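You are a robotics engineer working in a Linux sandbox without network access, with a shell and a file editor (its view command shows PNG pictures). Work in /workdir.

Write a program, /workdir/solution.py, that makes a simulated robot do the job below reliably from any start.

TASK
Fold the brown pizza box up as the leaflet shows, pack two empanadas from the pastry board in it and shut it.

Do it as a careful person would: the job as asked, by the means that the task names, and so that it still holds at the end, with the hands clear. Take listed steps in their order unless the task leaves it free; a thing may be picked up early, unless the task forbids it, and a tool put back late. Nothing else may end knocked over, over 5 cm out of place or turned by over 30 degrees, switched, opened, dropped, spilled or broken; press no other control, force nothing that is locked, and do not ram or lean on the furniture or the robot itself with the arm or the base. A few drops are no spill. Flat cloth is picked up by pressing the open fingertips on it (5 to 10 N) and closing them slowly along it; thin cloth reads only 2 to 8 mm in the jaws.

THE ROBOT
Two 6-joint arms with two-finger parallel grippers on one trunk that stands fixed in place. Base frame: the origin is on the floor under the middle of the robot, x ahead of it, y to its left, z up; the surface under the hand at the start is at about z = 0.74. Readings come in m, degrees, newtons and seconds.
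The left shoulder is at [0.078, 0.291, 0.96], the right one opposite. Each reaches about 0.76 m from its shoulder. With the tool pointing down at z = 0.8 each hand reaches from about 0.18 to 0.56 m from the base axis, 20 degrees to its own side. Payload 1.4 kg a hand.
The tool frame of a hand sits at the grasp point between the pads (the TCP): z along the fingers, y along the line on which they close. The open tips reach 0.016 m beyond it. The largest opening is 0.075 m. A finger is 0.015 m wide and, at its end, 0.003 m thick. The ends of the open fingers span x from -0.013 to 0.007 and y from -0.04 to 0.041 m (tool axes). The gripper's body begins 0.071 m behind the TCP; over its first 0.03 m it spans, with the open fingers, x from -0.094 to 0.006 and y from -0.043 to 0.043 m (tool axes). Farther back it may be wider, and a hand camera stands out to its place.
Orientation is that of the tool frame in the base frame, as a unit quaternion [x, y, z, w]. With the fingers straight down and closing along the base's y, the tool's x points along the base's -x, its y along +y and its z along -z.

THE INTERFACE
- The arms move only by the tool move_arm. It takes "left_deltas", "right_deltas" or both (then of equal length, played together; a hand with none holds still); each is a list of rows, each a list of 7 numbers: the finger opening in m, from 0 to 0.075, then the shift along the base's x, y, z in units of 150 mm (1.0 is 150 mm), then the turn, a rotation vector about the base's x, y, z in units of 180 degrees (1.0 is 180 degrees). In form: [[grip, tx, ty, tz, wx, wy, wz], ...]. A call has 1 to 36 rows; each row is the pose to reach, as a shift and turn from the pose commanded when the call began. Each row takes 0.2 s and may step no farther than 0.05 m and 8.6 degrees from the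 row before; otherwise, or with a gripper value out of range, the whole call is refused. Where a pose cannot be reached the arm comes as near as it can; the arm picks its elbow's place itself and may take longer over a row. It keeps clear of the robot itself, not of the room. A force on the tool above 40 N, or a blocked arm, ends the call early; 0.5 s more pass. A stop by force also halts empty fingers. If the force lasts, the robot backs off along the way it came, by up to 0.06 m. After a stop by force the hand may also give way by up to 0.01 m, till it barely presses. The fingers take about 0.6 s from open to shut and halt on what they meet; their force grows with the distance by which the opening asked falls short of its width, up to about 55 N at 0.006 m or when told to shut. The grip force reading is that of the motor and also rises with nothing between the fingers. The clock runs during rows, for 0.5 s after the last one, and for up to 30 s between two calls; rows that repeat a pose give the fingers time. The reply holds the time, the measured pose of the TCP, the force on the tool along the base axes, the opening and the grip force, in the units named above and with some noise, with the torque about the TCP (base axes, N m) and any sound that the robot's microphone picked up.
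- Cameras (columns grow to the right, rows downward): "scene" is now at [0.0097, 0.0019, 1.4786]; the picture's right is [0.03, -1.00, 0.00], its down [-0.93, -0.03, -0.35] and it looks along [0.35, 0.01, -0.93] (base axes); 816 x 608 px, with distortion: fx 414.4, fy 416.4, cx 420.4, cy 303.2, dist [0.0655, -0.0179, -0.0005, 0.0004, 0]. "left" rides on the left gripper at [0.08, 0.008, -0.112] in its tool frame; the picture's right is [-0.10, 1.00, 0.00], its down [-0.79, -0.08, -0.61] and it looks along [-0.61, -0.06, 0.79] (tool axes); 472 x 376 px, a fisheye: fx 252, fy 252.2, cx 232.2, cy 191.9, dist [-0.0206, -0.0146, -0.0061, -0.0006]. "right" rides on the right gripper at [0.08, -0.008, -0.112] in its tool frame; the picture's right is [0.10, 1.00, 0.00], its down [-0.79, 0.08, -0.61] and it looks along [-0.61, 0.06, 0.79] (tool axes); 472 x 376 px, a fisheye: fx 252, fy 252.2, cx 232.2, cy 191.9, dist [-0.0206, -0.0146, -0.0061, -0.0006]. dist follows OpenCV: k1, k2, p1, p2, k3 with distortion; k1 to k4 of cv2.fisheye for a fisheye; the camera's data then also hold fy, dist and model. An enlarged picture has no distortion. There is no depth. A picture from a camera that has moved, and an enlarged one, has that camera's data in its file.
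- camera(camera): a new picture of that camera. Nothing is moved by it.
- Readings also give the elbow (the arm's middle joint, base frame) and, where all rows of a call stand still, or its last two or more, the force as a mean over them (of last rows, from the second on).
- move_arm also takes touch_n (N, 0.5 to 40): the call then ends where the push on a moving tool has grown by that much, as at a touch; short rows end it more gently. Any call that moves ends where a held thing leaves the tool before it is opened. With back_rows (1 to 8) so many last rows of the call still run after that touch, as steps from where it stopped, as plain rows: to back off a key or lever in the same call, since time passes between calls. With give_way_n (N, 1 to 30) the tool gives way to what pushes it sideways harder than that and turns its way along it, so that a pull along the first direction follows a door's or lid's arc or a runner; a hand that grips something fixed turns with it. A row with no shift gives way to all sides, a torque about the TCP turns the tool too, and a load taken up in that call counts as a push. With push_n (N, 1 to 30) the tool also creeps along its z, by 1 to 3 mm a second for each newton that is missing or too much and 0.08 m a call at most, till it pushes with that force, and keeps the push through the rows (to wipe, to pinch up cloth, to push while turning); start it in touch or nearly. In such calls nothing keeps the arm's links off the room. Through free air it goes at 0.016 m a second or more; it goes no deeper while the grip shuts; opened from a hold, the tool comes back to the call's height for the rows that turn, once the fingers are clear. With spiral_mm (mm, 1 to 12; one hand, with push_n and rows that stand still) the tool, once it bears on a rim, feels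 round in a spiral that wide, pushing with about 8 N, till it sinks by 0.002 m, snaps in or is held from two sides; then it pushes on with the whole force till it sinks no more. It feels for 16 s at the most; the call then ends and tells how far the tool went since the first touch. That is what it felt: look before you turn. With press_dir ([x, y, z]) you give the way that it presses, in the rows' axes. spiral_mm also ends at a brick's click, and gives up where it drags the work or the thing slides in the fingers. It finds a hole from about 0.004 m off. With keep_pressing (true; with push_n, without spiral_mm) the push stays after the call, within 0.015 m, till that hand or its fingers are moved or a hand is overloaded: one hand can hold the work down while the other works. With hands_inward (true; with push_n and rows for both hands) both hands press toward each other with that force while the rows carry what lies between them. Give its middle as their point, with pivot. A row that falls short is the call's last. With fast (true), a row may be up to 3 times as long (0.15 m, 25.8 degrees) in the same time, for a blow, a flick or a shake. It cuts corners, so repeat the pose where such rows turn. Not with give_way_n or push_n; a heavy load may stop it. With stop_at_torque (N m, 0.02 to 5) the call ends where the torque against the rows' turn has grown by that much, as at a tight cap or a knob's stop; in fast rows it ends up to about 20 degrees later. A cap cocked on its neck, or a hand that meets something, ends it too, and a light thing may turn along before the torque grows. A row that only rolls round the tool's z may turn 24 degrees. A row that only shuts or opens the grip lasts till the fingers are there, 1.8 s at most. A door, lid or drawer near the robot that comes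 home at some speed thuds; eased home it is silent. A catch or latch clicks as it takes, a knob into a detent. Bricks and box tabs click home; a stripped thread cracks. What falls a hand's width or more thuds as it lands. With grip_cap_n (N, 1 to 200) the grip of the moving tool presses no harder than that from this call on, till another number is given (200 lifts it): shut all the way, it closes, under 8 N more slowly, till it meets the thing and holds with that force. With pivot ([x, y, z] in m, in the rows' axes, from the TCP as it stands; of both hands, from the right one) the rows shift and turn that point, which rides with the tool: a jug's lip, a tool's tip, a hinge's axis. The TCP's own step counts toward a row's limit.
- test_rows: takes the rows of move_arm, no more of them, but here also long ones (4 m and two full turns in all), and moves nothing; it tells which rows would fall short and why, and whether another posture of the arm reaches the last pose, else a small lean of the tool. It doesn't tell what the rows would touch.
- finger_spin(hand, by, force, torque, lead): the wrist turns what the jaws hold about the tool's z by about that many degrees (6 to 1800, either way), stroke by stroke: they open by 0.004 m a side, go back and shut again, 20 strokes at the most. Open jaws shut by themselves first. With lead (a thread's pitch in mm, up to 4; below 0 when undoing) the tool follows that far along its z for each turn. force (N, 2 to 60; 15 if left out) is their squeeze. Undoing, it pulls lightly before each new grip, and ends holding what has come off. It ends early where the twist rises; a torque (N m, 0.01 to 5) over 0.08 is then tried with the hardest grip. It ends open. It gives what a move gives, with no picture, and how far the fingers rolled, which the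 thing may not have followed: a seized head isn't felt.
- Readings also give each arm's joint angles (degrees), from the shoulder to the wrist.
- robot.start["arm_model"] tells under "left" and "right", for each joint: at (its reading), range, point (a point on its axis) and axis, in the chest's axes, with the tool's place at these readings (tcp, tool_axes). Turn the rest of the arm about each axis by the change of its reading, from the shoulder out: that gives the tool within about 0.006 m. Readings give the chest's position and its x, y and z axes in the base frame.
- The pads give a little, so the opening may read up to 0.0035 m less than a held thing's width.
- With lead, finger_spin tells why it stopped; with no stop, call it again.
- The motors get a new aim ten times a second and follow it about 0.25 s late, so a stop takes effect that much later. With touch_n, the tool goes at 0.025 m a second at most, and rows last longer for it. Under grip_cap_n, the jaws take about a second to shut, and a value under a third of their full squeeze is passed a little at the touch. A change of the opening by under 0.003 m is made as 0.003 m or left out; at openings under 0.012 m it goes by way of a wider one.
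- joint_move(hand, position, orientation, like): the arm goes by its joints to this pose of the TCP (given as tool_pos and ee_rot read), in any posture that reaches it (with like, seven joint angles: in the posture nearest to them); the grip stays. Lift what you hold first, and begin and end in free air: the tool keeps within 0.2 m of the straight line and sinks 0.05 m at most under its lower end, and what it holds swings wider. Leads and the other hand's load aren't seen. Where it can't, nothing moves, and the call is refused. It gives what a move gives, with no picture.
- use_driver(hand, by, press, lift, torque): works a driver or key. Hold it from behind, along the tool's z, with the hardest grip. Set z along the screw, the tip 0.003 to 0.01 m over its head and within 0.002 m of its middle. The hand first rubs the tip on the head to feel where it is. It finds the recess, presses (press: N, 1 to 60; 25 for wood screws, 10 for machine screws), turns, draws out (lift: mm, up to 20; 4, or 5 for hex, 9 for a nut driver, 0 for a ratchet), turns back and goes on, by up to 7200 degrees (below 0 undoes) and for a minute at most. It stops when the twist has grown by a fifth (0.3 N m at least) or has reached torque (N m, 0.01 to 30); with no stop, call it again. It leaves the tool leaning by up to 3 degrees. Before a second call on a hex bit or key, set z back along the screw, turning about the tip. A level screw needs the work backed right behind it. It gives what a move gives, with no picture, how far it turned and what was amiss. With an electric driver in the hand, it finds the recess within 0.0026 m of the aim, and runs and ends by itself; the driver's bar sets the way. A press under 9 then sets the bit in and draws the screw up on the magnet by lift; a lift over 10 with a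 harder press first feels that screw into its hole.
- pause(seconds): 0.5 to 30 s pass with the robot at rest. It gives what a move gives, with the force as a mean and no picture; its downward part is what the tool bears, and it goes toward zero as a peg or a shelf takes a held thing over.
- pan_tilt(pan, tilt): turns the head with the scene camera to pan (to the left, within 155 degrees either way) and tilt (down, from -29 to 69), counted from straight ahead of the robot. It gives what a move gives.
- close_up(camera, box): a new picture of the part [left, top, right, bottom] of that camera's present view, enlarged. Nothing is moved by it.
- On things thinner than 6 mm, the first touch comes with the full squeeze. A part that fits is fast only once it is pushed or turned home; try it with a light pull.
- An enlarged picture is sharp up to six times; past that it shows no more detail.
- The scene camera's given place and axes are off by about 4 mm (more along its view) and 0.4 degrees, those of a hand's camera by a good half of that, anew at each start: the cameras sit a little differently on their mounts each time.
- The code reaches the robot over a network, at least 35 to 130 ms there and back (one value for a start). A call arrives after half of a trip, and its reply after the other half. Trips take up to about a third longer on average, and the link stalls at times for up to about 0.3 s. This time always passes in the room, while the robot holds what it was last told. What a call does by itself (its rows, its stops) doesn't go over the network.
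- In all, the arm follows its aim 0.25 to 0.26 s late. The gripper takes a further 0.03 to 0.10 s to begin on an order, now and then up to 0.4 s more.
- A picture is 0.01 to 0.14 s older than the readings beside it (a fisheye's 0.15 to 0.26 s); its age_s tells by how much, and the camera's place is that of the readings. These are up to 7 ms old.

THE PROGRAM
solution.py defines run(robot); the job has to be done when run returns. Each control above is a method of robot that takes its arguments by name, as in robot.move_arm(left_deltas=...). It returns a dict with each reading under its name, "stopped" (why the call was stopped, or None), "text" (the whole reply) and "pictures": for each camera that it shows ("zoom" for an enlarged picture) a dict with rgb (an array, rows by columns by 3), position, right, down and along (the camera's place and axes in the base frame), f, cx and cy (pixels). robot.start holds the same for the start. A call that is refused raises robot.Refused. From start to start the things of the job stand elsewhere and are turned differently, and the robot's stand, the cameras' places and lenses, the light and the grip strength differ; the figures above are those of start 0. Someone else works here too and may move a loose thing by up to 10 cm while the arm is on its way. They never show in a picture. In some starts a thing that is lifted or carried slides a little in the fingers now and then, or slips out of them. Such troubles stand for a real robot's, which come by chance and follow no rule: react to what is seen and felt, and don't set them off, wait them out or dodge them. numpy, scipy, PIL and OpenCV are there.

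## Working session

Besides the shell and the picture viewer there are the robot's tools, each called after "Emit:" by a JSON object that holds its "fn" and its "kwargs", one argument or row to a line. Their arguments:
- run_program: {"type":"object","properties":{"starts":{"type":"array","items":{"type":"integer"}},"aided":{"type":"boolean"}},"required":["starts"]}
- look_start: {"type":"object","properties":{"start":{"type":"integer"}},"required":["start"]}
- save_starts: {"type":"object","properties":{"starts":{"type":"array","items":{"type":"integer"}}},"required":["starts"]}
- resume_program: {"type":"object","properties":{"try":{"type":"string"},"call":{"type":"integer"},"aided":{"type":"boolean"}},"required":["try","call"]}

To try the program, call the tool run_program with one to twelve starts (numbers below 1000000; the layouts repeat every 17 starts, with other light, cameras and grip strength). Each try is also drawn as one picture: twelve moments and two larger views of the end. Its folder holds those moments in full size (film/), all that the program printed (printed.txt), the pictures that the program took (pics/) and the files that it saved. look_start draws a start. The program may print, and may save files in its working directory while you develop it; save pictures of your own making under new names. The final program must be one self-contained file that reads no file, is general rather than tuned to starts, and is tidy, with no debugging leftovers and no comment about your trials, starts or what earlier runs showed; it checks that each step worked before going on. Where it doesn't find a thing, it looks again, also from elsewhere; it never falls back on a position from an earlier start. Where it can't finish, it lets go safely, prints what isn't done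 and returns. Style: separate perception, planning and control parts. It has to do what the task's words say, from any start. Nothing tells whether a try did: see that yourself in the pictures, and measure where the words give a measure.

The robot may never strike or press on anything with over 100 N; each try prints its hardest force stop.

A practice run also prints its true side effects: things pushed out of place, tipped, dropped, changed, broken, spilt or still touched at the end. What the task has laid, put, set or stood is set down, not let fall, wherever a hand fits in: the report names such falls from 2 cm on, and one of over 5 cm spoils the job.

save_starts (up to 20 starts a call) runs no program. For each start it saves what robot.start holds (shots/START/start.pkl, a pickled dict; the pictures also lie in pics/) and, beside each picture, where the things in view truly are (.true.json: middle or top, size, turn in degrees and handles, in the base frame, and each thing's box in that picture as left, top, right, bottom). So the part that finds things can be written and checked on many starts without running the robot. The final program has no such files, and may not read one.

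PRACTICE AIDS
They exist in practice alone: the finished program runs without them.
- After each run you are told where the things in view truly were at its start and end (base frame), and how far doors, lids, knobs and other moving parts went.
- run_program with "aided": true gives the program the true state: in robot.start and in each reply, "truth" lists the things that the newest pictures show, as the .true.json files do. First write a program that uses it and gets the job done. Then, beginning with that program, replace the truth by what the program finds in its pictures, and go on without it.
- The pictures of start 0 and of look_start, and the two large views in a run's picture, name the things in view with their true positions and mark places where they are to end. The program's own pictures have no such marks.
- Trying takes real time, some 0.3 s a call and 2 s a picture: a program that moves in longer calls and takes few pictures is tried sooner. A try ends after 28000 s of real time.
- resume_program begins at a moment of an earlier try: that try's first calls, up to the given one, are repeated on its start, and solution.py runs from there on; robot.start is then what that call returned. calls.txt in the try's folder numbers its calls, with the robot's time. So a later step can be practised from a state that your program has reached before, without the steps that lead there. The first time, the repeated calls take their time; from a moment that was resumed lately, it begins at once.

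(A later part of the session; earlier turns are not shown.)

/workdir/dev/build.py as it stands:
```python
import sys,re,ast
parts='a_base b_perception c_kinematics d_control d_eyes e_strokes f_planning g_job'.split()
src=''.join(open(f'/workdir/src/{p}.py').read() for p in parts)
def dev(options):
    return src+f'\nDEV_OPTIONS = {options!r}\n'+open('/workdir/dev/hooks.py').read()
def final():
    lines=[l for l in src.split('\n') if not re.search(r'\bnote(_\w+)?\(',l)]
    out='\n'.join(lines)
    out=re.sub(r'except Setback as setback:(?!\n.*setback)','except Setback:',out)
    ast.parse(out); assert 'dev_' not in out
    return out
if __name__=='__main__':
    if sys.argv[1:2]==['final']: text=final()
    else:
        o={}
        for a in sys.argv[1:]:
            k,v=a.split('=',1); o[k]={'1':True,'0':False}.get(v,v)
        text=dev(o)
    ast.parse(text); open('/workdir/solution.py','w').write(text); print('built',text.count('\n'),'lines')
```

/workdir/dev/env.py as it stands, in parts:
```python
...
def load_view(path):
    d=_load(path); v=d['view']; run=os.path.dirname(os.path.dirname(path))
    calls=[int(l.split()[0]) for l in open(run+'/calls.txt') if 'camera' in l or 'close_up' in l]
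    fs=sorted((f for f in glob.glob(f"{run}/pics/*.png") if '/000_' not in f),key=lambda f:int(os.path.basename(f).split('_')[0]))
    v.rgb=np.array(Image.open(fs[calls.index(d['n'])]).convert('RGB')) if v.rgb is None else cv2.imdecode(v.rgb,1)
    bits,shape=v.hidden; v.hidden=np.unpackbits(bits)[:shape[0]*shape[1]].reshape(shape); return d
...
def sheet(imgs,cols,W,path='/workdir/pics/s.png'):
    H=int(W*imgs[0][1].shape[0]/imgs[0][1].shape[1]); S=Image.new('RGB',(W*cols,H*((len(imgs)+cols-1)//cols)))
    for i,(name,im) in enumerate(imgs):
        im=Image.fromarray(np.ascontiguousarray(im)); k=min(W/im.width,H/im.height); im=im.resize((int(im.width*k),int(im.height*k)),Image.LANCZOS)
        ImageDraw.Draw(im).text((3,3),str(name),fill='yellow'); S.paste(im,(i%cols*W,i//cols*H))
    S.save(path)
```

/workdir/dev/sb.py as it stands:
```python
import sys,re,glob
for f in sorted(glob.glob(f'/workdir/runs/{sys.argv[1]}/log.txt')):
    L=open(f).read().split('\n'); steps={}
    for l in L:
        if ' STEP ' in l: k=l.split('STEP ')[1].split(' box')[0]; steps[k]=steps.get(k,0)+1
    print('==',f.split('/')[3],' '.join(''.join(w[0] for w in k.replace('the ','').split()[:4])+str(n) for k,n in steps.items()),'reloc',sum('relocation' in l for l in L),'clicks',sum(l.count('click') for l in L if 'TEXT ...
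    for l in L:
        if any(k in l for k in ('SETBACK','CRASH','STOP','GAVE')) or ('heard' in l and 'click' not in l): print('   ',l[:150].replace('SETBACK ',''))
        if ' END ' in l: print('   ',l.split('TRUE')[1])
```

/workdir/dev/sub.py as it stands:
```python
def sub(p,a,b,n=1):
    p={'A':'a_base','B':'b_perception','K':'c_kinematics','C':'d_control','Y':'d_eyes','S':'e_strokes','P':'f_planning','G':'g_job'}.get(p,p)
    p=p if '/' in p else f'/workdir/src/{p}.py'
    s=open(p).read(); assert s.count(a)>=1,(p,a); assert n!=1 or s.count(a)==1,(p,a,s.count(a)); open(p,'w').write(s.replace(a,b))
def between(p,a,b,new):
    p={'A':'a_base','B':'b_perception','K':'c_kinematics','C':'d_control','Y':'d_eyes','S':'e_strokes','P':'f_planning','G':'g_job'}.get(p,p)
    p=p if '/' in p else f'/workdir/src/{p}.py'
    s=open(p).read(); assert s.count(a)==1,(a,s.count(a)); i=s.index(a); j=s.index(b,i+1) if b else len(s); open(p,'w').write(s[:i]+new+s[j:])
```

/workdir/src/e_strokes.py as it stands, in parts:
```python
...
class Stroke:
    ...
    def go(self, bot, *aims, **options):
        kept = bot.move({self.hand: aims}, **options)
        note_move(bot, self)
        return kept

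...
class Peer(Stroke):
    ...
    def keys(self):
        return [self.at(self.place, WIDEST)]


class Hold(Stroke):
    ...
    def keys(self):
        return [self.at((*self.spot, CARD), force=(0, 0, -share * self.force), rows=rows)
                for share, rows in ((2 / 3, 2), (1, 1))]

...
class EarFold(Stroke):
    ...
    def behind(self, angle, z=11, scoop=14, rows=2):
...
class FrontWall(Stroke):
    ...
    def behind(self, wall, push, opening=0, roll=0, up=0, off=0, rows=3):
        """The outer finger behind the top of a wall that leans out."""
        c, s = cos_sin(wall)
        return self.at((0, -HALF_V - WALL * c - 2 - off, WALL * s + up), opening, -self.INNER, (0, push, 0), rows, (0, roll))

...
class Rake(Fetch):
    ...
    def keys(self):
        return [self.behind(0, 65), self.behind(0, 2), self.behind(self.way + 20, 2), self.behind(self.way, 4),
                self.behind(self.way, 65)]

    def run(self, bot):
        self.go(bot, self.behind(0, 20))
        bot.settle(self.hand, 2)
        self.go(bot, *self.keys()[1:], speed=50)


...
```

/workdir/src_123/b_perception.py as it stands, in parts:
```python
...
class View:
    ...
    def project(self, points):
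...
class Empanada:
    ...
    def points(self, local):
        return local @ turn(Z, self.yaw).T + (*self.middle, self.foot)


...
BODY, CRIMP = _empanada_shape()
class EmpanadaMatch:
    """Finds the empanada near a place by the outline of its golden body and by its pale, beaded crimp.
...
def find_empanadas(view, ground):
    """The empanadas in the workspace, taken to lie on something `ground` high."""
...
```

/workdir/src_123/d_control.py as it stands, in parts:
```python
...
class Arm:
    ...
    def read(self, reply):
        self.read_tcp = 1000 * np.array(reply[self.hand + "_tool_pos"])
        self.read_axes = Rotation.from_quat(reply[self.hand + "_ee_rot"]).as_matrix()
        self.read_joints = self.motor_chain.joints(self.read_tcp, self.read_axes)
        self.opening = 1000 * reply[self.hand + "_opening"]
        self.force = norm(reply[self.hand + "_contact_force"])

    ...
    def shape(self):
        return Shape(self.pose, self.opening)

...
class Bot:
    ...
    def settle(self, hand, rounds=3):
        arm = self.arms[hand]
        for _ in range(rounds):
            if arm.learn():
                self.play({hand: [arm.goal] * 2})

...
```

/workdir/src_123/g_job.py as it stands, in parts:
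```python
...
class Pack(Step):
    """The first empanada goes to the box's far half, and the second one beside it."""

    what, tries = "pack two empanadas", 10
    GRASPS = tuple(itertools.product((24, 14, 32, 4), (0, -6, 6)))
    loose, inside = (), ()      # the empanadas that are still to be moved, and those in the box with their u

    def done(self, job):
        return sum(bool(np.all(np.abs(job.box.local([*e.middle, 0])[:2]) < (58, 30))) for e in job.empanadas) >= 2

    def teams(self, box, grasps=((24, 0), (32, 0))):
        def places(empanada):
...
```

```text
truly, at the start (base frame, m): brown pizza box middle [0.465, 0.065, 0.741], turned -13.0 degrees; empanada middle [0.547, -0.222, 0.769], turned -75.0 degrees; brown pizza box inside top [0.466, 0.067, 0.743], turned -13.0 degrees; empanada middle [0.639, -0.206, 0.769], turned -87.0 degrees; ring nut middle [0.41, -0.49, 0.75], turned 180.0 degrees; new sieve middle [0.51, -0.46, 0.786], turned -90.0 degrees; brown pizza box left lid wing middle [0.418, 0.275, 0.741], turned to 0.0 degrees (shut 90.0, open 0.0); brown pizza box lid flap middle [0.529, 0.338, 0.741], turned to 0.0 degrees (shut 90.0, open 0.0); brown pizza box left back ear middle [0.387, 0.184, 0.741], turned to 0.0 degrees (shut 90.0, open 0.0); scrap tray middle [0.51, -0.8, 0.755], turned -90.0 degrees; brown pizza box lid middle [0.509, 0.252, 0.741], turned to 0.0 degrees (shut 90.0, open 0.0); rusty sieve middle [0.62, -0.38, 0.786], turned -90.0 degrees; brown pizza box back wall middle [0.488, 0.161, 0.741], turned to -0.0 degrees (shut 90.0, open 0.0); brown pizza box left side middle [0.365, 0.089, 0.741], turned to 0.0 degrees (shut 90.0, open 0.0)
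truly, at the end (base frame, m): brown pizza box middle [0.446, 0.084, 0.741], turned -10.0 degrees; brown pizza box inside top [0.447, 0.086, 0.743], turned -10.0 degrees; empanada middle [0.413, 0.093, 0.758], turned 82.0 degrees; ring nut middle [0.41, -0.49, 0.75], turned 180.0 degrees; new sieve middle [0.51, -0.46, 0.786], turned -90.0 degrees; brown pizza box left back ear middle [0.402, 0.166, 0.763], turned to 90.7 degrees (shut 90.0, open 0.0); brown pizza box back wall middle [0.459, 0.161, 0.763], turned to 87.8 degrees (shut 90.0, open 0.0); rusty sieve middle [0.62, -0.38, 0.786], turned -90.0 degrees; brown pizza box left lid wing middle [0.371, 0.102, 0.765], turned to 89.6 degrees (shut 90.0, open 0.0); brown pizza box left side middle [0.366, 0.098, 0.763], turned to 89.6 degrees (shut 90.0, open 0.0); brown pizza box lid middle [0.447, 0.091, 0.781], turned to 94.8 degrees (shut 90.0, open 0.0); brown pizza box right back ear middle [0.515, 0.147, 0.763], turned to 90.4 degrees (shut 90.0, open 0.0)
truly, parts that move: brown pizza box left lid wing turns from 90 (shut) to 0 (open) degrees: 0 at the start, 0 to 172 on the way, 89.6 at the end; brown pizza box lid flap turns from 90 (shut) to 0 (open) degrees: 0 at the start, 0 to 109.1 on the way, 84.9 at the end; brown pizza box left back ear turns from 90 (shut) to 0 (open) degrees: 0 at the start, -38.8 to 172 on the way, 90.7 at the end; brown pizza box lid turns from 90 (shut) to 0 (open) degrees: 0 at the start, -1.5 to 94.8 on the way, 94.8 at the end; brown pizza box back wall turns from 90 (shut) to 0 (open) degrees: -0 at the start, -0.7 to 90.7 on the way, 87.8 at the end; brown pizza box left side turns from 90 (shut) to 0 (open) degrees: 0 at the start, 0 to 149.9 on the way, 89.6 at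 the end; brown pizza box right lid wing turns from 90 (shut) to 0 (open) degrees: 0 at the start, 0 to 172 on the way, 91 at the end; brown pizza box right back ear turns from 90 (shut) to 0 (open) degrees: 0 at the start, -31.6 to 172 on the way, 90.4 at the end

start 176: the program ran to its end; ended at 1270 s after 1006 calls; force stops 0; side effects: none; picture: runs/123_start176/film.png
truly, at the start (base frame, m): brown pizza box middle [0.473, 0.114, 0.741], turned -34.0 degrees; empanada middle [0.475, -0.25, 0.769], turned 164.0 degrees; brown pizza box inside top [0.474, 0.116, 0.743], turned -34.0 degrees; empanada middle [0.49, -0.158, 0.769], turned 176.0 degrees; ring nut middle [0.41, -0.49, 0.75], turned 180.0 degrees; new sieve middle [0.51, -0.46, 0.786], turned -90.0 degrees; brown pizza box left back ear middle [0.442, 0.253, 0.741], turned to 0.0 degrees (shut 90.0, open 0.0); rusty sieve middle [0.62, -0.38, 0.786], turned -90.0 degrees; brown pizza box left lid wing middle [0.504, 0.327, 0.741], turned to 0.0 degrees (shut 90.0, open 0.0); scrap tray middle [0.51, -0.8, 0.755], turned -90.0 degrees; brown pizza box left side middle [0.387, 0.172, 0.741], turned to 0.0 degrees (shut 90.0, open 0.0); pastry board middle [0.483, -0.204, 0.747], turned 171.0 degrees; brown pizza box lid middle [0.579, 0.273, 0.741], turned to 0.0 degrees (shut 90.0, open 0.0); brown pizza box back wall middle [0.527, 0.196, 0.741], turned to -0.0 degrees (shut 90.0, open 0.0); brown pizza box left front ear middle [0.331, 0.089, 0.741], turned to -0.0 degrees (shut 90.0, open 0.0)
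truly, at the end (base frame, m): brown pizza box middle [0.444, 0.081, 0.741], turned -7.0 degrees; brown pizza box inside top [0.444, 0.082, 0.743], turned -7.0 degrees; ring nut middle [0.41, -0.49, 0.75], turned 180.0 degrees; new sieve middle [0.51, -0.46, 0.786], turned -90.0 degrees; brown pizza box left back ear middle [0.396, 0.16, 0.763], turned to 89.3 degrees (shut 90.0, open 0.0); brown pizza box back wall middle [0.453, 0.158, 0.763], turned to 87.2 degrees (shut 90.0, open 0.0); pastry board middle [0.483, -0.204, 0.747], turned 171.0 degrees; rusty sieve middle [0.62, -0.38, 0.786], turned -90.0 degrees; brown pizza box left lid wing middle [0.368, 0.095, 0.765], turned to 89.9 degrees (shut 90.0, open 0.0); brown pizza box left side middle [0.363, 0.09, 0.763], turned to 89.7 degrees (shut 90.0, open 0.0); brown pizza box right back ear middle [0.509, 0.147, 0.763], turned to 89.3 degrees (shut 90.0, open 0.0); brown pizza box lid middle [0.445, 0.088, 0.781], turned to 95.4 degrees (shut 90.0, open 0.0)
truly, parts that move: brown pizza box left back ear turns from 90 (shut) to 0 (open) degrees: 0 at the start, -45 to 172 on the way, 89.3 at the end; brown pizza box left lid wing turns from 90 (shut) to 0 (open) degrees: 0 at the start, 0 to 172 on the way, 89.9 at the end; brown pizza box left side turns from 90 (shut) to 0 (open) degrees: 0 at the start, 0 to 151.7 on the way, 89.7 at the end; brown pizza box lid turns from 90 (shut) to 0 (open) degrees: 0 at the start, -0.9 to 95.4 on the way, 95.4 at the end; brown pizza box back wall turns from 90 (shut) to 0 (open) degrees: -0 at the start, -0.1 to 90.6 on the way, 87.2 at the end; brown pizza box left front ear turns from 90 (shut) to 0 (open) degrees: -0 at the start, -45 to 172 on the way, 89.5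 at the end; brown pizza box right lid wing turns from 90 (shut) to 0 (open) degrees: 0 at the start, 0 to 172 on the way, 88.9 at the end; brown pizza box lid flap turns from 90 (shut) to 0 (open) degrees: 0 at the start, 0 to 108.9 on the way, 84.1 at the end

start 177: the program ran to its end; ended at 1189 s after 901 calls; force stops 0; side effects: none; picture: runs/123_start177/film.png
truly, at the start (base frame, m): brown pizza box middle [0.488, 0.172, 0.741], turned 32.0 degrees; empanada middle [0.46, -0.153, 0.769], turned 113.0 degrees; brown pizza box inside top [0.488, 0.173, 0.743], turned 32.0 degrees; empanada middle [0.371, -0.18, 0.769], turned 101.0 degrees; brown pizza box left back ear middle [0.35, 0.201, 0.741], turned to 0.0 degrees (shut 90.0, open 0.0); brown pizza box left lid wing middle [0.307, 0.288, 0.741], turned to 0.0 degrees (shut 90.0, open 0.0); brown pizza box left side middle [0.401, 0.117, 0.741], turned to 0.0 degrees (shut 90.0, open 0.0); brown pizza box back wall middle [0.437, 0.255, 0.741], turned to -0.0 degrees (shut 90.0, open 0.0); brown pizza box lid middle [0.388, 0.334, 0.741], turned to 0.0 degrees (shut 90.0, open 0.0); ring nut middle [0.36, -0.54, 0.75], turned 180.0 degrees; new sieve middle [0.46, -0.51, 0.786], turned -90.0 degrees; brown pizza box left front ear middle [0.453, 0.032, 0.741], turned to -0.0 degrees (shut 90.0, open 0.0); brown pizza box lid flap middle [0.342, 0.41, 0.741], turned to 0.0 degrees (shut 90.0, open 0.0); brown pizza box right back ear middle [0.525, 0.309, 0.741], turned to 0.0 degrees (shut 90.0, open 0.0); brown pizza box right lid wing middle [0.466, 0.386, 0.741], turned to 0.0 degrees (shut 90.0, open 0.0); brown pizza box front wall middle [0.54, 0.088, 0.741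], turned to -0.0 degrees (shut 90.0, open 0.0)
truly, at the end (base frame, m): brown pizza box middle [0.399, 0.078, 0.741], turned -9.0 degrees; brown pizza box inside top [0.399, 0.08, 0.743], turned -9.0 degrees; ring nut middle [0.36, -0.54, 0.75], turned 180.0 degrees; new sieve middle [0.46, -0.51, 0.786], turned -90.0 degrees; rusty sieve middle [0.57, -0.43, 0.786], turned -90.0 degrees; brown pizza box left back ear middle [0.355, 0.16, 0.763], turned to 89.3 degrees (shut 90.0, open 0.0); brown pizza box back wall middle [0.412, 0.155, 0.763], turned to 87.4 degrees (shut 90.0, open 0.0); pastry board middle [0.416, -0.167, 0.747], turned 108.0 degrees; brown pizza box left lid wing middle [0.324, 0.096, 0.765], turned to 91.0 degrees (shut 90.0, open 0.0); brown pizza box left side middle [0.319, 0.092, 0.763], turned to 89.6 degrees (shut 90.0, open 0.0); brown pizza box right back ear middle [0.468, 0.142, 0.763], turned to 89.4 degrees (shut 90.0, open 0.0); brown pizza box lid middle [0.4, 0.085, 0.781], turned to 95.2 degrees (shut 90.0, open 0.0)
truly, parts that move: brown pizza box left back ear turns from 90 (shut) to 0 (open) degrees: 0 at the start, -42.3 to 172 on the way, 89.3 at the end; brown pizza box left lid wing turns from 90 (shut) to 0 (open) degrees: 0 at the start, 0 to 172 on the way, 91 at the end; brown pizza box left side turns from 90 (shut) to 0 (open) degrees: 0 at the start, 0 to 150.8 on the way, 89.6 at the end; brown pizza box back wall turns from 90 (shut) to 0 (open) degrees: -0 at the start, -0.3 to 90.6 on the way, 87.4 at the end; brown pizza box lid turns from 90 (shut) to 0 (open) degrees: 0 at the start, -0.6 to 95.2 on the way, 95.2 at the end; brown pizza box left front ear turns from 90 (shut) to 0 (open) degrees: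 -0 at the start, -42.3 to 172 on the way, 89.5 at the end; brown pizza box lid flap turns from 90 (shut) to 0 (open) degrees: 0 at the start, 0 to 108.3 on the way, 84.4 at the end; brown pizza box right back ear turns from 90 (shut) to 0 (open) degrees: 0 at the start, -46.8 to 168.7 on the way, 89.4 at the end
```

```bash
cd /workdir && python3 dev/sb.py '123*' | cut -c1-260; for f in runs/123*/log.txt; do tail -1 $f | cut -c1-150; grep "empanadas \[" $f | tail -2 | head -1 | sed 's/.*TRUE//' | cut -c1-120; done
```

```text
== 123_start165 rfs2 rns2 fnbe1 fnfe1 ffbe1 fffe1 sns1 ffwo3 blfw4 blnw4 blfu3 cbw1 pte2 sl1 reloc 3 clicks 2
     BW=87 FBE=89 FFE=90 FS=90 FW=91 FL=84 W=89 IW=97 L=95 NBE=89 NFE=90 NS=90 NW=90 WT=82 |384,95,3
== 123_start166 rfs5 rns3 fnbe1 fnfe1 ffbe1 fffe1 sfs1 ffwo2 blfw4 blnw3 blfu3 cbw1 pte2 sl1 reloc 4 clicks 2
    194 245s raise the far side the fingers slipped off the side
    292 357s STOP stopped in row 6 (left hand): the force on the tool passed its limit at 40 N (the readings are from after the stop); the commanded pose 
    292 357s raise the near side stopped in row 6 (left hand): the force on the tool passed its limit at 40 N (the readings are from after the sto
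    659 804s STOP stopped in row 6 (left hand): the force on the tool passed its limit at 40 N (the readings are from after the stop); the commanded pose 
    659 804s bend the lid's far wing up stopped in row 6 (left hand): the force on the tool passed its limit at 40 N (the readings are from after 
     BW=87 FBE=89 FFE=90 FS=90 FW=89 FL=84 W=89 IW=93 L=95 NBE=89 NFE=90 NS=90 NW=90 WT=86 |387,72,-9
== 123_start167 rfs3 rns2 fnbe1 fnfe1 ffbe1 fffe1 sfs1 sns1 ffwo3 blfw4 blnw4 blfu3 cbw1 pte2 sl1 reloc 7 clicks 2
     BW=87 FBE=89 FFE=90 FS=91 FW=92 FL=84 W=89 IW=90 L=95 NBE=89 NFE=90 NS=91 NW=91 WT=89 |455,66,-13
== 123_start168 rfs2 rns3 fnbe1 fnfe1 ffbe1 fffe1 ffwo2 blfw4 blnw3 blfu3 cbw1 pte5 sl1 reloc 4 clicks 2
    234 299s raise the near side the right hand cannot reach
    871 1115s pack two empanadas the empanada is not well in the fingers
     BW=87 FBE=89 FFE=90 FS=90 FW=91 FL=84 W=89 IW=91 L=95 NBE=89 NFE=90 NS=90 NW=91 WT=88 |381,104,-13
== 123_start169 rfs3 rns2 fnbe1 fnfe1 ffbe1 fffe1 ffwo2 blfw4 blnw3 blfu3 cbw1 pte2 sl1 reloc 4 clicks 2
     BW=87 FBE=90 FFE=90 FS=90 FW=89 FL=84 W=89 IW=94 L=95 NBE=89 NFE=90 NS=90 NW=90 WT=85 |404,94,2
== 123_start171 rfs3 rns2 fnbe1 fnfe1 ffbe1 fffe1 sns1 ffwo2 blfw4 blnw3 blfu3 cbw1 pte2 sl1 reloc 5 clicks 2
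     BW=87 FBE=89 FFE=90 FS=90 FW=91 FL=84 W=89 IW=93 L=95 NBE=89 NFE=90 NS=90 NW=91 WT=86 |397,89,4
== 123_start172 rfs2 rns3 fnbe1 fnfe1 ffbe1 fffe1 sfs1 ffwo3 blfw4 blnw3 blfu3 cbw1 pte2 sl1 reloc 4 clicks 2
     BW=87 FBE=89 FFE=90 FS=90 FW=90 FL=84 W=89 IW=96 L=95 NBE=89 NFE=90 NS=90 NW=91 WT=83 |393,78,-7
== 123_start174 rfs5 rns5 fnbe1 fnfe1 ffbe1 fffe1 sfs1 sns1 ffwo2 blfw6 blnw3 blfu3 cbw1 pte2 sl1 reloc 7 clicks 2
    184 234s raise the far side the fingers missed the edge
    327 413s raise the near side right hand would fall short: row 2, 3 (row 2: the arm would meet the robot's body; short by 0.006 m and 1.0 degre
    369 472s STOP stopped in row 6 (left hand): the force on the tool passed its limit at 40 N (the readings are from after the stop); the commanded pose 
    369 472s raise the near side stopped in row 6 (left hand): the force on the tool passed its limit at 40 N (the readings are from after the sto
     BW=88 FBE=89 FFE=90 FS=90 FW=90 FL=85 W=89 IW=96 L=95 NBE=89 NFE=90 NS=90 NW=91 WT=84 |403,69,-1
== 123_start175 rfs4 rns2 fnbe1 fnfe1 ffbe1 fffe1 sfs1 sns1 ffwo3 blfw4 blnw3 blfu3 cbw1 pte9 sl1 reloc 4 clicks 2
    145 173s raise the far side the left hand cannot reach
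    873 1132s pack two empanadas right hand would fall short: row 32, 33, 34 (row 32: joint 6 at its end (1 is at the shoulder); short by 0.003 m 
    920 1186s pack two empanadas the empanada is not where it was
    927 1196s pack two empanadas the empanada is not where it was
    934 1205s pack two empanadas the empanada is not where it was
    992 1272s STOP stopped in row 4 (right hand): the held thing left the tool; the commanded pose is now the measured one
    992 1272s pack two empanadas the empanada slipped
     BW=88 FBE=90 FFE=90 FS=90 FW=91 FL=85 W=89 IW=97 L=95 NBE=91 NFE=90 NS=90 NW=90 WT=82 |446,84,-10
== 123_start176 rfs3 rns3 fnbe1 fnfe1 ffbe1 fffe2 sns1 ffwo2 blfw3 blnw3 blfu3 cbw1 pte2 sl1 reloc 6 clicks 2
    460 584s fold the far front ear in the left hand cannot reach
     BW=87 FBE=89 FFE=90 FS=90 FW=89 FL=84 W=89 IW=94 L=95 NBE=89 NFE=90 NS=90 NW=90 WT=85 |444,81,-7
== 123_start177 rfs2 rns2 fnbe1 fnfe1 ffbe1 fffe1 sns1 ffwo2 blfw3 blnw3 blfu3 cbw1 pte2 sl1 reloc 5 clicks 2
     BW=87 FBE=89 FFE=90 FS=90 FW=88 FL=84 W=89 IW=96 L=95 NBE=89 NFE=90 NS=90 NW=91 WT=83 |399,78,-9
== 123_start187 rfs3 rns5 fnbe1 fnfe1 ffbe1 fffe1 sns1 ffwo3 blfw4 blnw3 blfu3 cbw1 pte2 sl1 reloc 8 clicks 2
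     BW=88 FBE=89 FFE=90 FS=90 FW=91 FL=84 W=89 IW=95 L=95 NBE=89 NFE=90 NS=90 NW=91 WT=84 |386,91,-7
945 1189s END TRUE BW=87 FBE=89 FFE=90 FS=90 FW=91 FL=84 W=89 IW=97 L=95 NBE=89 NFE=90 NS=90 NW=90 WT=82 |384,95,3
 [(([413.,  97., 758.]), 88), (([ 386., -237.,  769.]), 35)]
1032 1244s END TRUE BW=87 FBE=89 FFE=90 FS=90 FW=89 FL=84 W=89 IW=93 L=95 NBE=89 NFE=90 NS=90 NW=90 WT=86 |387,72,-9
 [(([423.,  93., 758.]), 84), (([ 456., -146.,  769.]), 107)]
1160 1549s END TRUE BW=87 FBE=89 FFE=90 FS=91 FW=92 FL=84 W=89 IW=90 L=95 NBE=89 NFE=90 NS=91 NW=91 WT=89 |455,66,-13
 [(([485.,  60., 758.]), 76), (([ 519., -126.,  769.]), 103)]
968 1215s END TRUE BW=87 FBE=89 FFE=90 FS=90 FW=91 FL=84 W=89 IW=91 L=95 NBE=89 NFE=90 NS=90 NW=91 WT=88 |381,104,-13
 [(([411., 103., 758.]), 74), (([500., -55., 769.]), 123)]
925 1132s END TRUE BW=87 FBE=90 FFE=90 FS=90 FW=89 FL=84 W=89 IW=94 L=95 NBE=89 NFE=90 NS=90 NW=90 WT=85 |404,94,2
 [(([435., 102., 758.]), 90), (([ 410., -136.,  769.]), 129)]
944 1202s END TRUE BW=87 FBE=89 FFE=90 FS=90 FW=91 FL=84 W=89 IW=93 L=95 NBE=89 NFE=90 NS=90 NW=91 WT=86 |397,89,4
 [(([426.,  97., 758.]), 93), (([ 511., -114.,  769.]), 142)]
953 1176s END TRUE BW=87 FBE=89 FFE=90 FS=90 FW=90 FL=84 W=89 IW=96 L=95 NBE=89 NFE=90 NS=90 NW=91 WT=83 |393,78,-7
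 [(([421.,  81., 758.]), 82), (([ 444., -356.,  769.]), 21)]
1148 1463s END TRUE BW=88 FBE=89 FFE=90 FS=90 FW=90 FL=85 W=89 IW=96 L=95 NBE=89 NFE=90 NS=90 NW=91 WT=84 |403,69,-1
 [(([435.,  70., 758.]), 87), (([ 339., -309.,  769.]), 62)]
1091 1378s END TRUE BW=88 FBE=90 FFE=90 FS=90 FW=91 FL=85 W=89 IW=97 L=95 NBE=91 NFE=90 NS=90 NW=90 WT=82 |446,84,-10
 [(([474.,  83., 758.]), 74), (([ 573., -217.,  769.]), 96)]
1006 1270s END TRUE BW=87 FBE=89 FFE=90 FS=90 FW=89 FL=84 W=89 IW=94 L=95 NBE=89 NFE=90 NS=90 NW=90 WT=85 |444,81,-7
 [(([474.,  84., 758.]), 88), (([ 490., -158.,  769.]), 176)]
901 1189s END TRUE BW=87 FBE=89 FFE=90 FS=90 FW=88 FL=84 W=89 IW=96 L=95 NBE=89 NFE=90 NS=90 NW=91 WT=83 |399,78,-9
 [(([430.,  73., 758.]), 82), (([ 460., -153.,  769.]), 113)]
1110 1550s END TRUE BW=88 FBE=89 FFE=90 FS=90 FW=91 FL=84 W=89 IW=95 L=95 NBE=89 NFE=90 NS=90 NW=91 WT=84 |386,91,-7
 [(([413.,  86., 758.]), 81), (([ 372., -180.,  769.]), 47)]
```

```bash
cd /workdir && for f in runs/123*/log.txt; do grep "empanadas \[" $f | tail -1 | sed 's/.*TRUE//' | cut -c1-120; done; awk '$1>=860 && $1<=1030' runs/123_start175/log.txt | grep -v "PIN\|STEP\|LOOK\|GLANCE" | sed 's/  */ /g' | cut -c1-200
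```

```text
 [(([413.,  97., 758.]), 88), (([351.,  92., 758.]), 93)]
 [(([423.,  93., 758.]), 84), (([362., 105., 758.]), 85)]
 [(([485.,  60., 758.]), 76), (([425.,  75., 758.]), 78)]
 [(([411., 103., 758.]), 74), (([350., 116., 758.]), 80)]
 [(([435., 102., 758.]), 90), (([371., 102., 758.]), 88)]
 [(([426.,  97., 758.]), 93), (([362.,  98., 758.]), 94)]
 [(([421.,  81., 758.]), 82), (([358.,  87., 758.]), 82)]
 [(([435.,  70., 758.]), 87), (([373.,  68., 758.]), 90)]
 [(([474.,  83., 758.]), 73), (([412.,  92., 758.]), 82)]
 [(([474.,  84., 758.]), 88), (([409.,  89., 758.]), 88)]
 [(([430.,  73., 758.]), 82), (([367.,  86., 758.]), 82)]
 [(([413.,  86., 758.]), 81), (([351.,  94., 758.]), 84)]
860 1113s RaiseLid l tip [-74.5 143.9 124.6] goal [-77 145 125] F [0 0 0] R7 o36 BW=34 NW=90 |446,83,-9
862 1114s RaiseLid l tip [-77.6 145.9 203.4] goal [-77 145 205] F [0 0 0] R3 o36 |446,83,-9
869 1126s strokes (Fetch(right, 292, [ 3.4 -24.5]),)
872 1132s empanadas [(([ 550. , -217.5]), (754.0), 288)] TRUE [(([ 547., -222., 769.]), 105), (([ 639., -206., 769.]), 93)]
872 1132s strokes (Fetch(right, 468, [-9.9 30.4]),)
873 1132s TEXT right hand would fall short: row 32, 33, 34 (row 32: joint 6 at its end (1 is at the shoulder); short by 0.003 m and 167.0 degrees; another posture of the arm reaches the last pose)
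873 1132s SETBACK pack two empanadas right hand would fall short: row 32, 33, 34 (row 32: joint 6 at its end (1 is at the shoulder); short by 0.003 m and 167.0 degrees; another posture of the arm reac
877 1138s empanadas [(([ 550. , -212.5]), (754.0), 286), (([ 648.5, -199.5]), (754.0), 276)] TRUE [(([ 547., -222., 769.]), 105), (([ 639., -206., 769.]), 93)]
877 1138s strokes (Fetch(right, 466, [-8.8 30.8]),)
880 1144s empanadas [(([ 552.5, -216. ]), (754.0), 290)] TRUE [(([ 547., -222., 769.]), 105), (([ 639., -206., 769.]), 93)]
880 1144s strokes (Fetch(right, 470, [-10.9 30.1]),)
882 1146s Fetch r tip [ 149. -286.7 46.1] goal [ 153 -283 53] F [0 0 0] R1 o75 g0.1 |446,83,-9
890 1151s Fetch r tip [ 154. -281.4 19.2] goal [ 153 -283 17] F [0 0 0] R4 o75 g0.0 |446,83,-9
896 1158s Fetch r tip [ 152.4 -282.9 15.7] goal [ 153 -283 17] F [0 0 0] R5 o45 g2.4 |446,83,-9
898 1159s Fetch r tip [ 153.1 -282.8 65.5] goal [ 153 -283 65] F [0 0 0] R4 o45 g2.1 |446,83,-9
900 1167s Fetch r tip [33.8 0.9 62.8] goal [32 5 65] F [0 0 0] R14 o45 g1.5 |446,83,-9
903 1169s Place r tip [31.3 1.8 6.5] goal [32 5 11] F [0 0 0] R2 o45 g1.6 |446,83,-9
911 1174s Place r tip [29.8 5. 5.8] goal [32 5 6] F [0 0 0] R4 o56 g0.2 |446,83,-9
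913 1176s Place r tip [31.9 5.1 71.4] goal [32 5 68] F [0 0 0] R5 o56 g0.0 |446,83,-9
917 1181s empanadas [(([477.3, 90. ]), (743.0), 74), (([ 661., -200.]), (754.0), 272)] TRUE [(([474., 83., 758.]), 74), (([ 639., -206., 769.]), 93)]
917 1181s strokes (Rake(right, -171, [-44.4 -7.1]),)
920 1186s empanadas [(([ 652.5, -187.5]), (754.0), 296)] TRUE [(([474., 83., 758.]), 74), (([ 639., -206., 769.]), 93)]
920 1186s SETBACK pack two empanadas the empanada is not where it was
924 1191s empanadas [(([477.3, 89. ]), (743.0), 74), (([ 661., -200.]), (754.0), 272)] TRUE [(([474., 83., 758.]), 74), (([ 639., -206., 769.]), 93)]
924 1191s strokes (Rake(right, -171, [-44.4 -7.1]),)
927 1196s empanadas [(([ 649. , -188.5]), (754.0), 296)] TRUE [(([474., 83., 758.]), 74), (([ 639., -206., 769.]), 93)]
927 1196s SETBACK pack two empanadas the empanada is not where it was
931 1200s empanadas [(([477.3, 90. ]), (743.0), 74), (([ 662.5, -199.5]), (754.0), 274)] TRUE [(([474., 83., 758.]), 74), (([ 639., -206., 769.]), 93)]
931 1200s strokes (Rake(right, -171, [-44.4 -7.1]),)
934 1205s empanadas [(([ 650.5, -190. ]), (754.0), 294)] TRUE [(([474., 83., 758.]), 74), (([ 639., -206., 769.]), 93)]
934 1205s SETBACK pack two empanadas the empanada is not where it was
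938 1210s empanadas [(([477.3, 90. ]), (743.0), 74), (([ 648.5, -200. ]), (754.0), 274)] TRUE [(([474., 83., 758.]), 74), (([ 639., -206., 769.]), 93)]
938 1210s strokes (Rake(right, -171, [-38.5 -6.3]),)
941 1215s empanadas [(([ 655.5, -199. ]), (754.0), 276)] TRUE [(([474., 83., 758.]), 74), (([ 639., -206., 769.]), 93)]
943 1216s Rake r tip [ 296.3 -233.4 41.8] goal [ 295 -235 37] F [0 0 0] R16 o36 g0.0 |446,83,-9
949 1224s Rake r tip [ 226.8 -256.4 81.1] goal [ 229 -257 82] F [0 0 0] R4 o36 g0.1 |446,83,-9
953 1228s empanadas [(([477.3, 89. ]), (743.0), 74), (([ 616. , -209.5]), (754.0), 256)] TRUE [(([474., 83., 758.]), 74), (([ 608., -210., 769.]), 93)]
953 1228s strokes (Fetch(right, 256, [-11.6 -21.8]),)
956 1233s empanadas [(([ 610. , -205.5]), (754.0), 274)] TRUE [(([474., 83., 758.]), 74), (([ 608., -210., 769.]), 93)]
956 1233s strokes (Rake(right, -171, [-32.6 -5.4]),)
959 1236s empanadas [(([ 616. , -205.5]), (754.0), 274)] TRUE [(([474., 83., 758.]), 74), (([ 608., -210., 769.]), 93)]
961 1238s Rake r tip [ 254.6 -249.3 33.7] goal [ 257 -247 37] F [0 0 0] R7 o36 g0.2 |446,83,-9
967 1246s Rake r tip [ 189.5 -272. 80.9] goal [ 191 -270 82] F [0 0 0] R4 o36 g0.0 |446,83,-9
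971 1249s empanadas [(([477.3, 90. ]), (743.0), 74), (([ 571., -206.]), (754.0), 280)] TRUE [(([474., 83., 758.]), 74), (([ 570., -218., 769.]), 99)]
971 1249s strokes (Fetch(right, 280, [ -1.7 -24.7]),)
974 1256s empanadas [(([ 573.5, -214. ]), (754.0), 278)] TRUE [(([474., 83., 758.]), 74), (([ 570., -218., 769.]), 99)]
974 1256s strokes (Fetch(right, 278, [ -4. -14.7]),)
976 1258s Fetch r tip [ 175.8 -277.5 59.1] goal [ 173 -278 55] F [0 0 0] R2 o75 g0.1 |446,83,-9
984 1262s Fetch r tip [ 174.1 -276.7 21.6] goal [ 173 -278 19] F [0 0 0] R2 o75 g0.1 |446,83,-9
990 1270s Fetch r tip [ 174.2 -275.9 23.1] goal [ 173 -278 19] F [0 0 0] R4 o42 g2.0 |446,83,-9
992 1272s STOP stopped in row 4 (right hand): the held thing left the tool; the commanded pose is now the measured one
992 1272s Fetch r tip [ 175.7 -276.3 66.1] goal [ 176 -276 66] F [0 0 0] R1 o22 g0.0 |446,83,-9
992 1272s SETBACK pack two empanadas the empanada slipped
1000 1279s empanadas [(([477.3, 90. ]), (743.0), 74), (([ 582.5, -208.5]), (754.0), 280)] TRUE [(([474., 83., 758.]), 74), (([ 573., -217., 769.]), 96)]
1000 1279s strokes (Fetch(right, 460, [-10.1 22.6]),)
1003 1285s empanadas [(([ 577., -211.]), (754.0), 276)] TRUE [(([474., 83., 758.]), 74), (([ 573., -217., 769.]), 96)]
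1003 1285s strokes (Fetch(right, 456, [-8.5 23.2]),)
1005 1286s Fetch r tip [ 176.7 -274.6 55.9] goal [ 176 -274 55] F [0 0 0] R4 o75 g0.0 |446,83,-9
1007 1288s Fetch r tip [ 177.7 -274.3 23.6] goal [ 176 -274 19] F [0 0 0] R3 o75 g0.1 |446,83,-9
1011 1294s Fetch r tip [ 176.6 -274.8 17.1] goal [ 176 -274 19] F [0 0 0] R4 o45 g2.6 |446,83,-9
1013 1295s Fetch r tip [ 176.2 -275.3 63.5] goal [ 176 -274 67] F [0 0 0] R5 o45 g2.1 |446,83,-9
1015 1303s Fetch r tip [-30.3 1.4 62.4] goal [-32 5 67] F [0 0 0] R14 o45 g2.2 |446,83,-9
1018 1305s Place r tip [-31. 3.1 10.8] goal [-32 5 13] F [0 0 0] R3 o45 g2.2 |446,83,-9
1026 1311s Place r tip [-32.8 4.3 6.6] goal [-32 5 8] F [0 0 0] R3 o56 g0.0 |446,83,-9
1028 1313s Place r tip [-31.1 5.8 71.4] goal [-32 5 70] F [0 0 0] R5 o56 g0.1 |446,83,-9
```

```bash
cd /workdir && cat > dev/e52.py <<'EOF'
exec(open('/workdir/dev/env.py').read())
imgs=[]
for n in (877,917,920,941,953):
    d=load_view(f'/workdir/runs/123_start175/views/{n}.pkl'); v=d['view']
    k=6 if d['tag']=='whole' else 2
    es=find_empanadas(v,754) if d['tag']=='whole' else [EmpanadaMatch(v,754,np.array([661,-200.]) if n==920 else np.array([648.5,-200])).best]
    if d['tag']!='whole': print(EmpanadaMatch(v,754,np.array([661,-200.])).gold, EmpanadaMatch(v,754,np.array([645,-203.])).best,EmpanadaMatch(v,754,np.array([645,-203.])).gold)
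    im=v.rgb.copy(); im[v.hidden>0]=im[v.hidden>0]*0.7+(0,0,60)
    im=cv2.resize(im,None,fx=k,fy=k,interpolation=cv2.INTER_CUBIC)
    for e in es:
        cv2.polylines(im,[cv2.convexHull(np.int32((v.project(e.points(BODY))+.5)*k))],True,(0,255,0),1)
        for p in (v.project(e.points(CRIMP))+.5)*k: cv2.circle(im,tuple(int(a) for a in p),1,(0,0,255),-1)
    c=(v.project(np.array([620,-206,769.]))*k).astype(int); c=np.clip(c,(240,200),np.array(im.shape[1::-1])-(240,200))
    imgs.append((str(n),im[c[1]-200:c[1]+200,c[0]-240:c[0]+240]))
sheet(imgs,3,480)
EOF
python3 dev/e52.py
```

```text
0.0 Empanada(middle=array([ 653.5, -189.5]), yaw=288, foot=754) 0.54867756
0.60679144 Empanada(middle=array([ 654.5, -198. ]), yaw=276, foot=754) 0.6084467
```

View /workdir/pics/s.png

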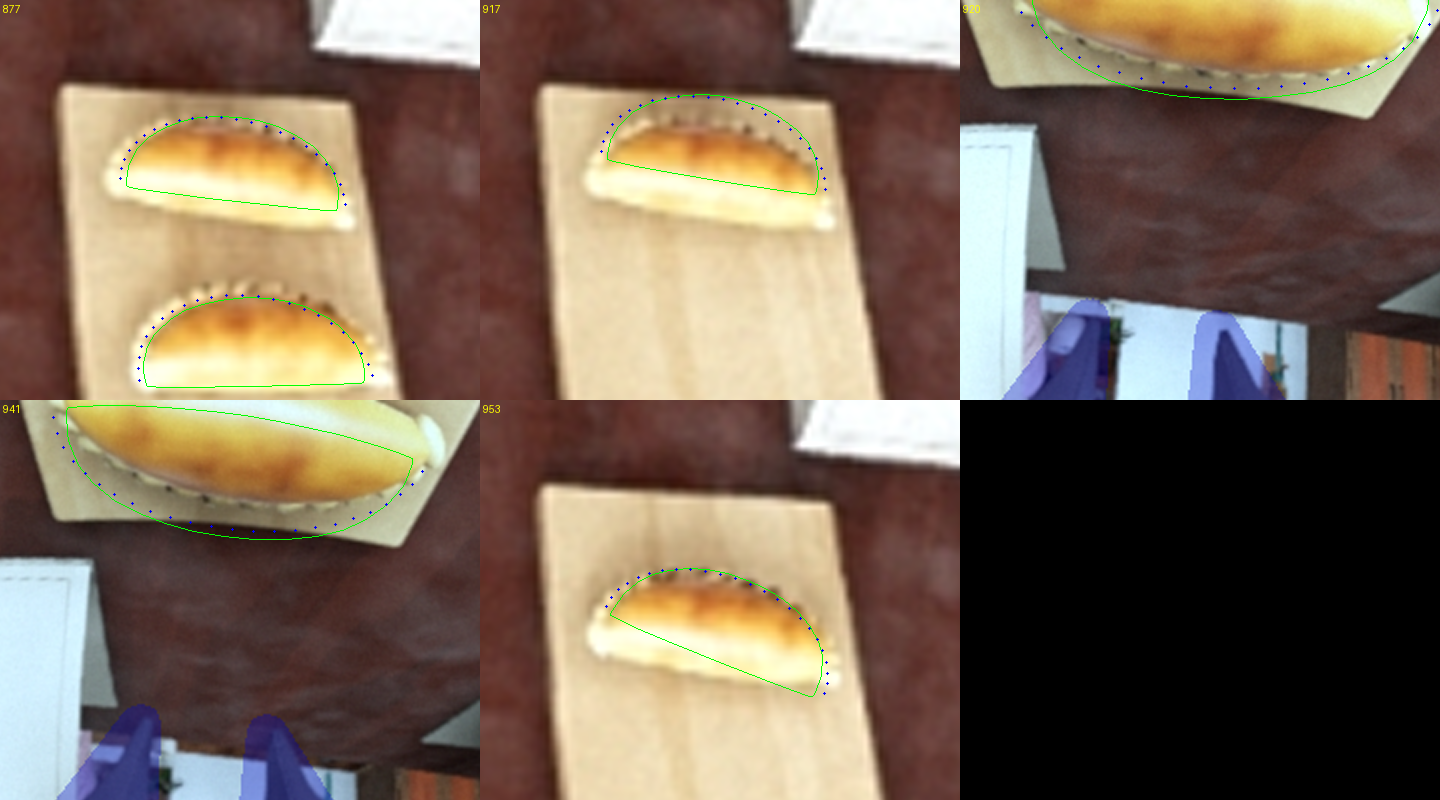

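```bash
cd /workdir && cat > /tmp/p.py <<'EOF'
exec(open('/workdir/dev/sub.py').read())
sub('S','''        return [self.behind(0, 65), self.behind(0, 2), self.behind(self.way + 20, 2), self.behind(self.way, 4),
                self.behind(self.way, 65)]

    def run(self, bot):
        self.go(bot, self.behind(0, 20))
        bot.settle(self.hand, 2)
        self.go(bot, *self.keys()[1:], speed=50)
''','''        return [self.behind(65, 65), self.behind(0, 60), self.behind(0, 2), self.behind(self.way + 20, 2),
                self.behind(self.way, 4), self.behind(self.way, 65)]

    def run(self, bot):
        self.go(bot, self.behind(0, 60), self.behind(0, 20))
        bot.settle(self.hand, 2)
        self.go(bot, *self.keys()[2:], speed=50)
''')
sub('G','"pack two empanadas", 10','"pack two empanadas", 14')
EOF
python3 /tmp/p.py && ls runs/123_start175 | grep ck_ | tr '\n' ' ' && python3 dev/build.py truth=0 resume=/workdir/runs/123_start175/ck_917.pkl "stop=shut the lid"; for s in 166 174; do grep "STOP" -B5 runs/123_start$s/log.txt | sed 's/  */ /g' | cut -c1-130; done; python3 dev/fl3.py '123*' | tail -30
```

```text
ck_1000.pkl ck_1034.pkl ck_128.pkl ck_151.pkl ck_173.pkl ck_197.pkl ck_248.pkl ck_270.pkl ck_323.pkl ck_350.pkl ck_377.pkl ck_404.pkl ck_448.pkl ck_467.pkl ck_486.pkl ck_524.pkl ck_546.pkl ck_605.pkl ck_627.pkl ck_649.pkl ck_667.pkl ck_689.pkl ck_730.pkl ck_750.pkl ck_774.pkl ck_796.pkl ck_818.pkl ck_838.pkl ck_869.pkl ck_877.pkl ck_917.pkl ck_924.pkl ck_931.pkl ck_938.pkl ck_953.pkl ck_971.pkl built 3054 lines
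280 341s GLANCE LEFT [406.8 115.7 16.2] err[-5.2 -5.3 -0.8]
282 343s FirstLift l tip [-92.2 -2.5 11.1] goal [-93 0 8] F [0 0 0] R3 o75 |412,121,17
286 346s FirstLift l tip [-96.5 -1.4 3.5] goal [-99 0 1] F [ 0 0 -12] R12 o64 |411,120,16
288 348s FirstLift l tip [-97.9 -1.2 1.7] goal [-97 0 1] F [ 0 0 -27] R31 o64 |411,120,16
290 354s FirstLift l tip [-96.9 -2. 2.3] goal [-97 0 1] F [ 0 0 -26] R29 o60 |410,120,16
292 357s STOP stopped in row 6 (left hand): the force on the tool passed its limit at 40 N (the readings are from after the stop);
--
645 787s GLANCE LEFT [384.2 125.2 -5.1] err[-3.8 -1.8 -0.1]
647 789s FirstLift l tip [ 81.7 200. 18.4] goal [ 80 200 16] F [0 0 0] R9 o75 |388,127,-5
653 793s FirstLift l tip [ 83. 200.9 1.7] goal [ 86 200 1] F [ 0 0 -12] R17 o63 |389,127,-6
655 794s FirstLift l tip [ 85.3 200.8 4.1] goal [ 83 200 1] F [ 0 0 -25] R22 o63 |389,127,-6
657 801s FirstLift l tip [ 84.5 200.6 4.3] goal [ 83 200 1] F [ 0 0 -31] R27 o63 |389,127,-6
659 804s STOP stopped in row 6 (left hand): the force on the tool passed its limit at 40 N (the readings are from after the stop);
357 457s GLANCE LEFT [354. 55.7 5.1] err[ 3. -4.3 0.1]
359 458s FirstLift l tip [-94.6 -18.3 16.5] goal [-93 -20 15] F [0 0 0] R4 o75 |351,60,5
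363 462s FirstLift l tip [-96.9 -22. 4.4] goal [-99 -20 1] F [ 0 0 -12] R11 o63 |349,60,5
365 463s FirstLift l tip [-97.9 -23.3 3.4] goal [-97 -20 1] F [ 0 0 -27] R28 o63 |349,60,5
367 470s FirstLift l tip [-97.9 -21.5 2.3] goal [-97 -20 1] F [ 0 0 -29] R31 o61 |348,59,5
369 472s STOP stopped in row 6 (left hand): the force on the tool passed its limit at 40 N (the readings are from after the stop);
FL left 180 0.0 : 19 18 18 18 18 19 17 16 27' 17 19 19 19
FS left 270 0.0 : 6 8'
FS left 90 -8.0 : x'
FS left 90 0.0 : 9 0 8 5 12' 5 15' 8 4 10' 12 7 10'
FS left 90 10.0 : 4 14' 7' x 4
FS left 90 20.0 : 4 5' 6'
FW left 90 -8.0 : 0
FW left 90 0.0 : 17 11 x' 11 24' 12 12 10 26' 10 18' 8 13' 16' 9 20' 17 18 17
IW right 180 10.0 : 7'
IW right 180 20.0 : 5 8' 6 5 4 2 6 12' 5 21 21 11'
IW right 180 27.0 : 5 6 14
NS left 90 -8.0 : 21' 0 0 15
NS left 90 0.0 : 13 x 14 14 14 14 11 x' 13 14 15
NS right 270 0.0 : 10 20'
NW left 90 -8.0 : 0 18
NW left 90 0.0 : 20 20 21 20 20 18 18 21 21 21 20
```

```bash
cd /workdir && grep -h "FirstLift . tip" runs/12[13]_*/log.txt | grep -E "F \[ *-?4 +-?0 |F \[ *-?0 +-?4 " | sed 's/  */ /g' | awk '{for(i=1;i<=NF;i++) if($i ~ /^R[0-9]+$/) print substr($i,2), $0}' | sort -n | awk '{c[$1]++; l[NR]=$0} END{for(k in c) printf "%s:%d ",k,c[k]; print ""; for(i=NR-13;i<=NR;i++) print l[i]}' | cut -c1-200; grep -h "hard" runs/12[13]_*/log.txt | wc -l; grep -A4 "STOP stopped in row 6" runs/123_*/log.txt | grep -v "SETBACK\|STOP\|PIN" | cut -c1-200;  grep -A6 "STOP stopped in row 6" runs/123_*/log.txt | grep "LOOK" | cut -c1-200
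```

```text
15:1 17:4 18:8 19:14 20:11 21:11 22:9 23:14 24:15 25:27 26:25 27:11 28:12 29:7 30:4 31:3 32:2 
29 642 863s FirstLift l tip [-77.9 200.1 15.4] goal [-78 200 15] F [ 4 0 -27] R29 o54 NW=50 |374,89,-6
29 671 946s FirstLift l tip [-80.1 199.8 14.6] goal [-77 200 15] F [ 4 0 -26] R29 o50 NW=46 |380,31,-6
29 678 848s FirstLift l tip [-77.5 200.2 13.9] goal [-77 200 15] F [ 4 0 -26] R29 o52 NW=50 |444,91,-5
29 717 948s FirstLift l tip [-78.2 200.9 14.4] goal [-77 200 15] F [ 4 0 -27] R29 o52 NW=49 |388,87,-5
29 735 1042s FirstLift l tip [-14.3 262.5 14.7] goal [-15 264 15] F [ 0 -4 -27] R29 o55 FL=46 |382,29,-10
30 235 309s FirstLift l tip [-92.5 -1.3 16.6] goal [-92 0 16] F [ 4 0 -24] R30 o54 NS=38 |416,125,17
30 710 923s FirstLift l tip [ 5.2 268.8 15.4] goal [ 0 262 15] F [ 0 -4 -29] R30 o43 FL=42 |371,114,-6
30 780 1017s FirstLift l tip [-77.4 200.8 13.3] goal [-78 200 15] F [ 4 0 -28] R30 o52 NW=47 |356,89,-7
30 790 1061s FirstLift l tip [ 3.2 266.3 10.8] goal [ 0 265 15] F [ 0 -4 -28] R30 o33 FL=30 |399,74,-9
31 711 960s FirstLift l tip [ 0.5 270.7 13.2] goal [ 0 263 15] F [ 0 -4 -30] R31 o43 FL=41 |377,88,-8
31 736 944s FirstLift l tip [ -0.4 268.2 14.1] goal [ 0 264 15] F [ 0 -4 -29] R31 o47 FL=45 |405,89,-9
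31 764 1029s FirstLift l tip [ 4.4 264.6 11.5] goal [ 0 265 15] F [ 0 -4 -28] R31 o53 FL=45 |454,83,-7
32 782 1037s FirstLift l tip [ 3.9 271.6 12.1] goal [ 0 264 15] F [ 0 -4 -31] R32 o40 FL=40 |390,87,-8
32 849 1111s FirstLift l tip [ 4.5 264.3 9.6] goal [ 0 264 15] F [ 0 -4 -29] R32 o31 FL=30 |357,72,-11
20
runs/123_start166/log.txt-299 364s LOOK [408.8 118.2  17. ] NS:12/? NFE:0/? NBE:0/0 err[-5.2 -3.8  0. ]
--
runs/123_start166/log.txt-666 813s LOOK [375.9 121.   -4.1] FW:21/24 err[-5.1 -3.  -0.1]
--
runs/123_start174/log.txt-376 480s LOOK [355.8  62.8   5.8] NS:16/? NFE:-0/? NBE:-0/0 err[ 1.8  1.8 -0.2]
runs/123_start166/log.txt-299 364s LOOK [408.8 118.2  17. ] NS:12/? NFE:0/? NBE:0/0 err[-5.2 -3.8  0. ]
runs/123_start166/log.txt-666 813s LOOK [375.9 121.   -4.1] FW:21/24 err[-5.1 -3.  -0.1]
runs/123_start174/log.txt-376 480s LOOK [355.8  62.8   5.8] NS:16/? NFE:-0/? NBE:-0/0 err[ 1.8  1.8 -0.2]
```

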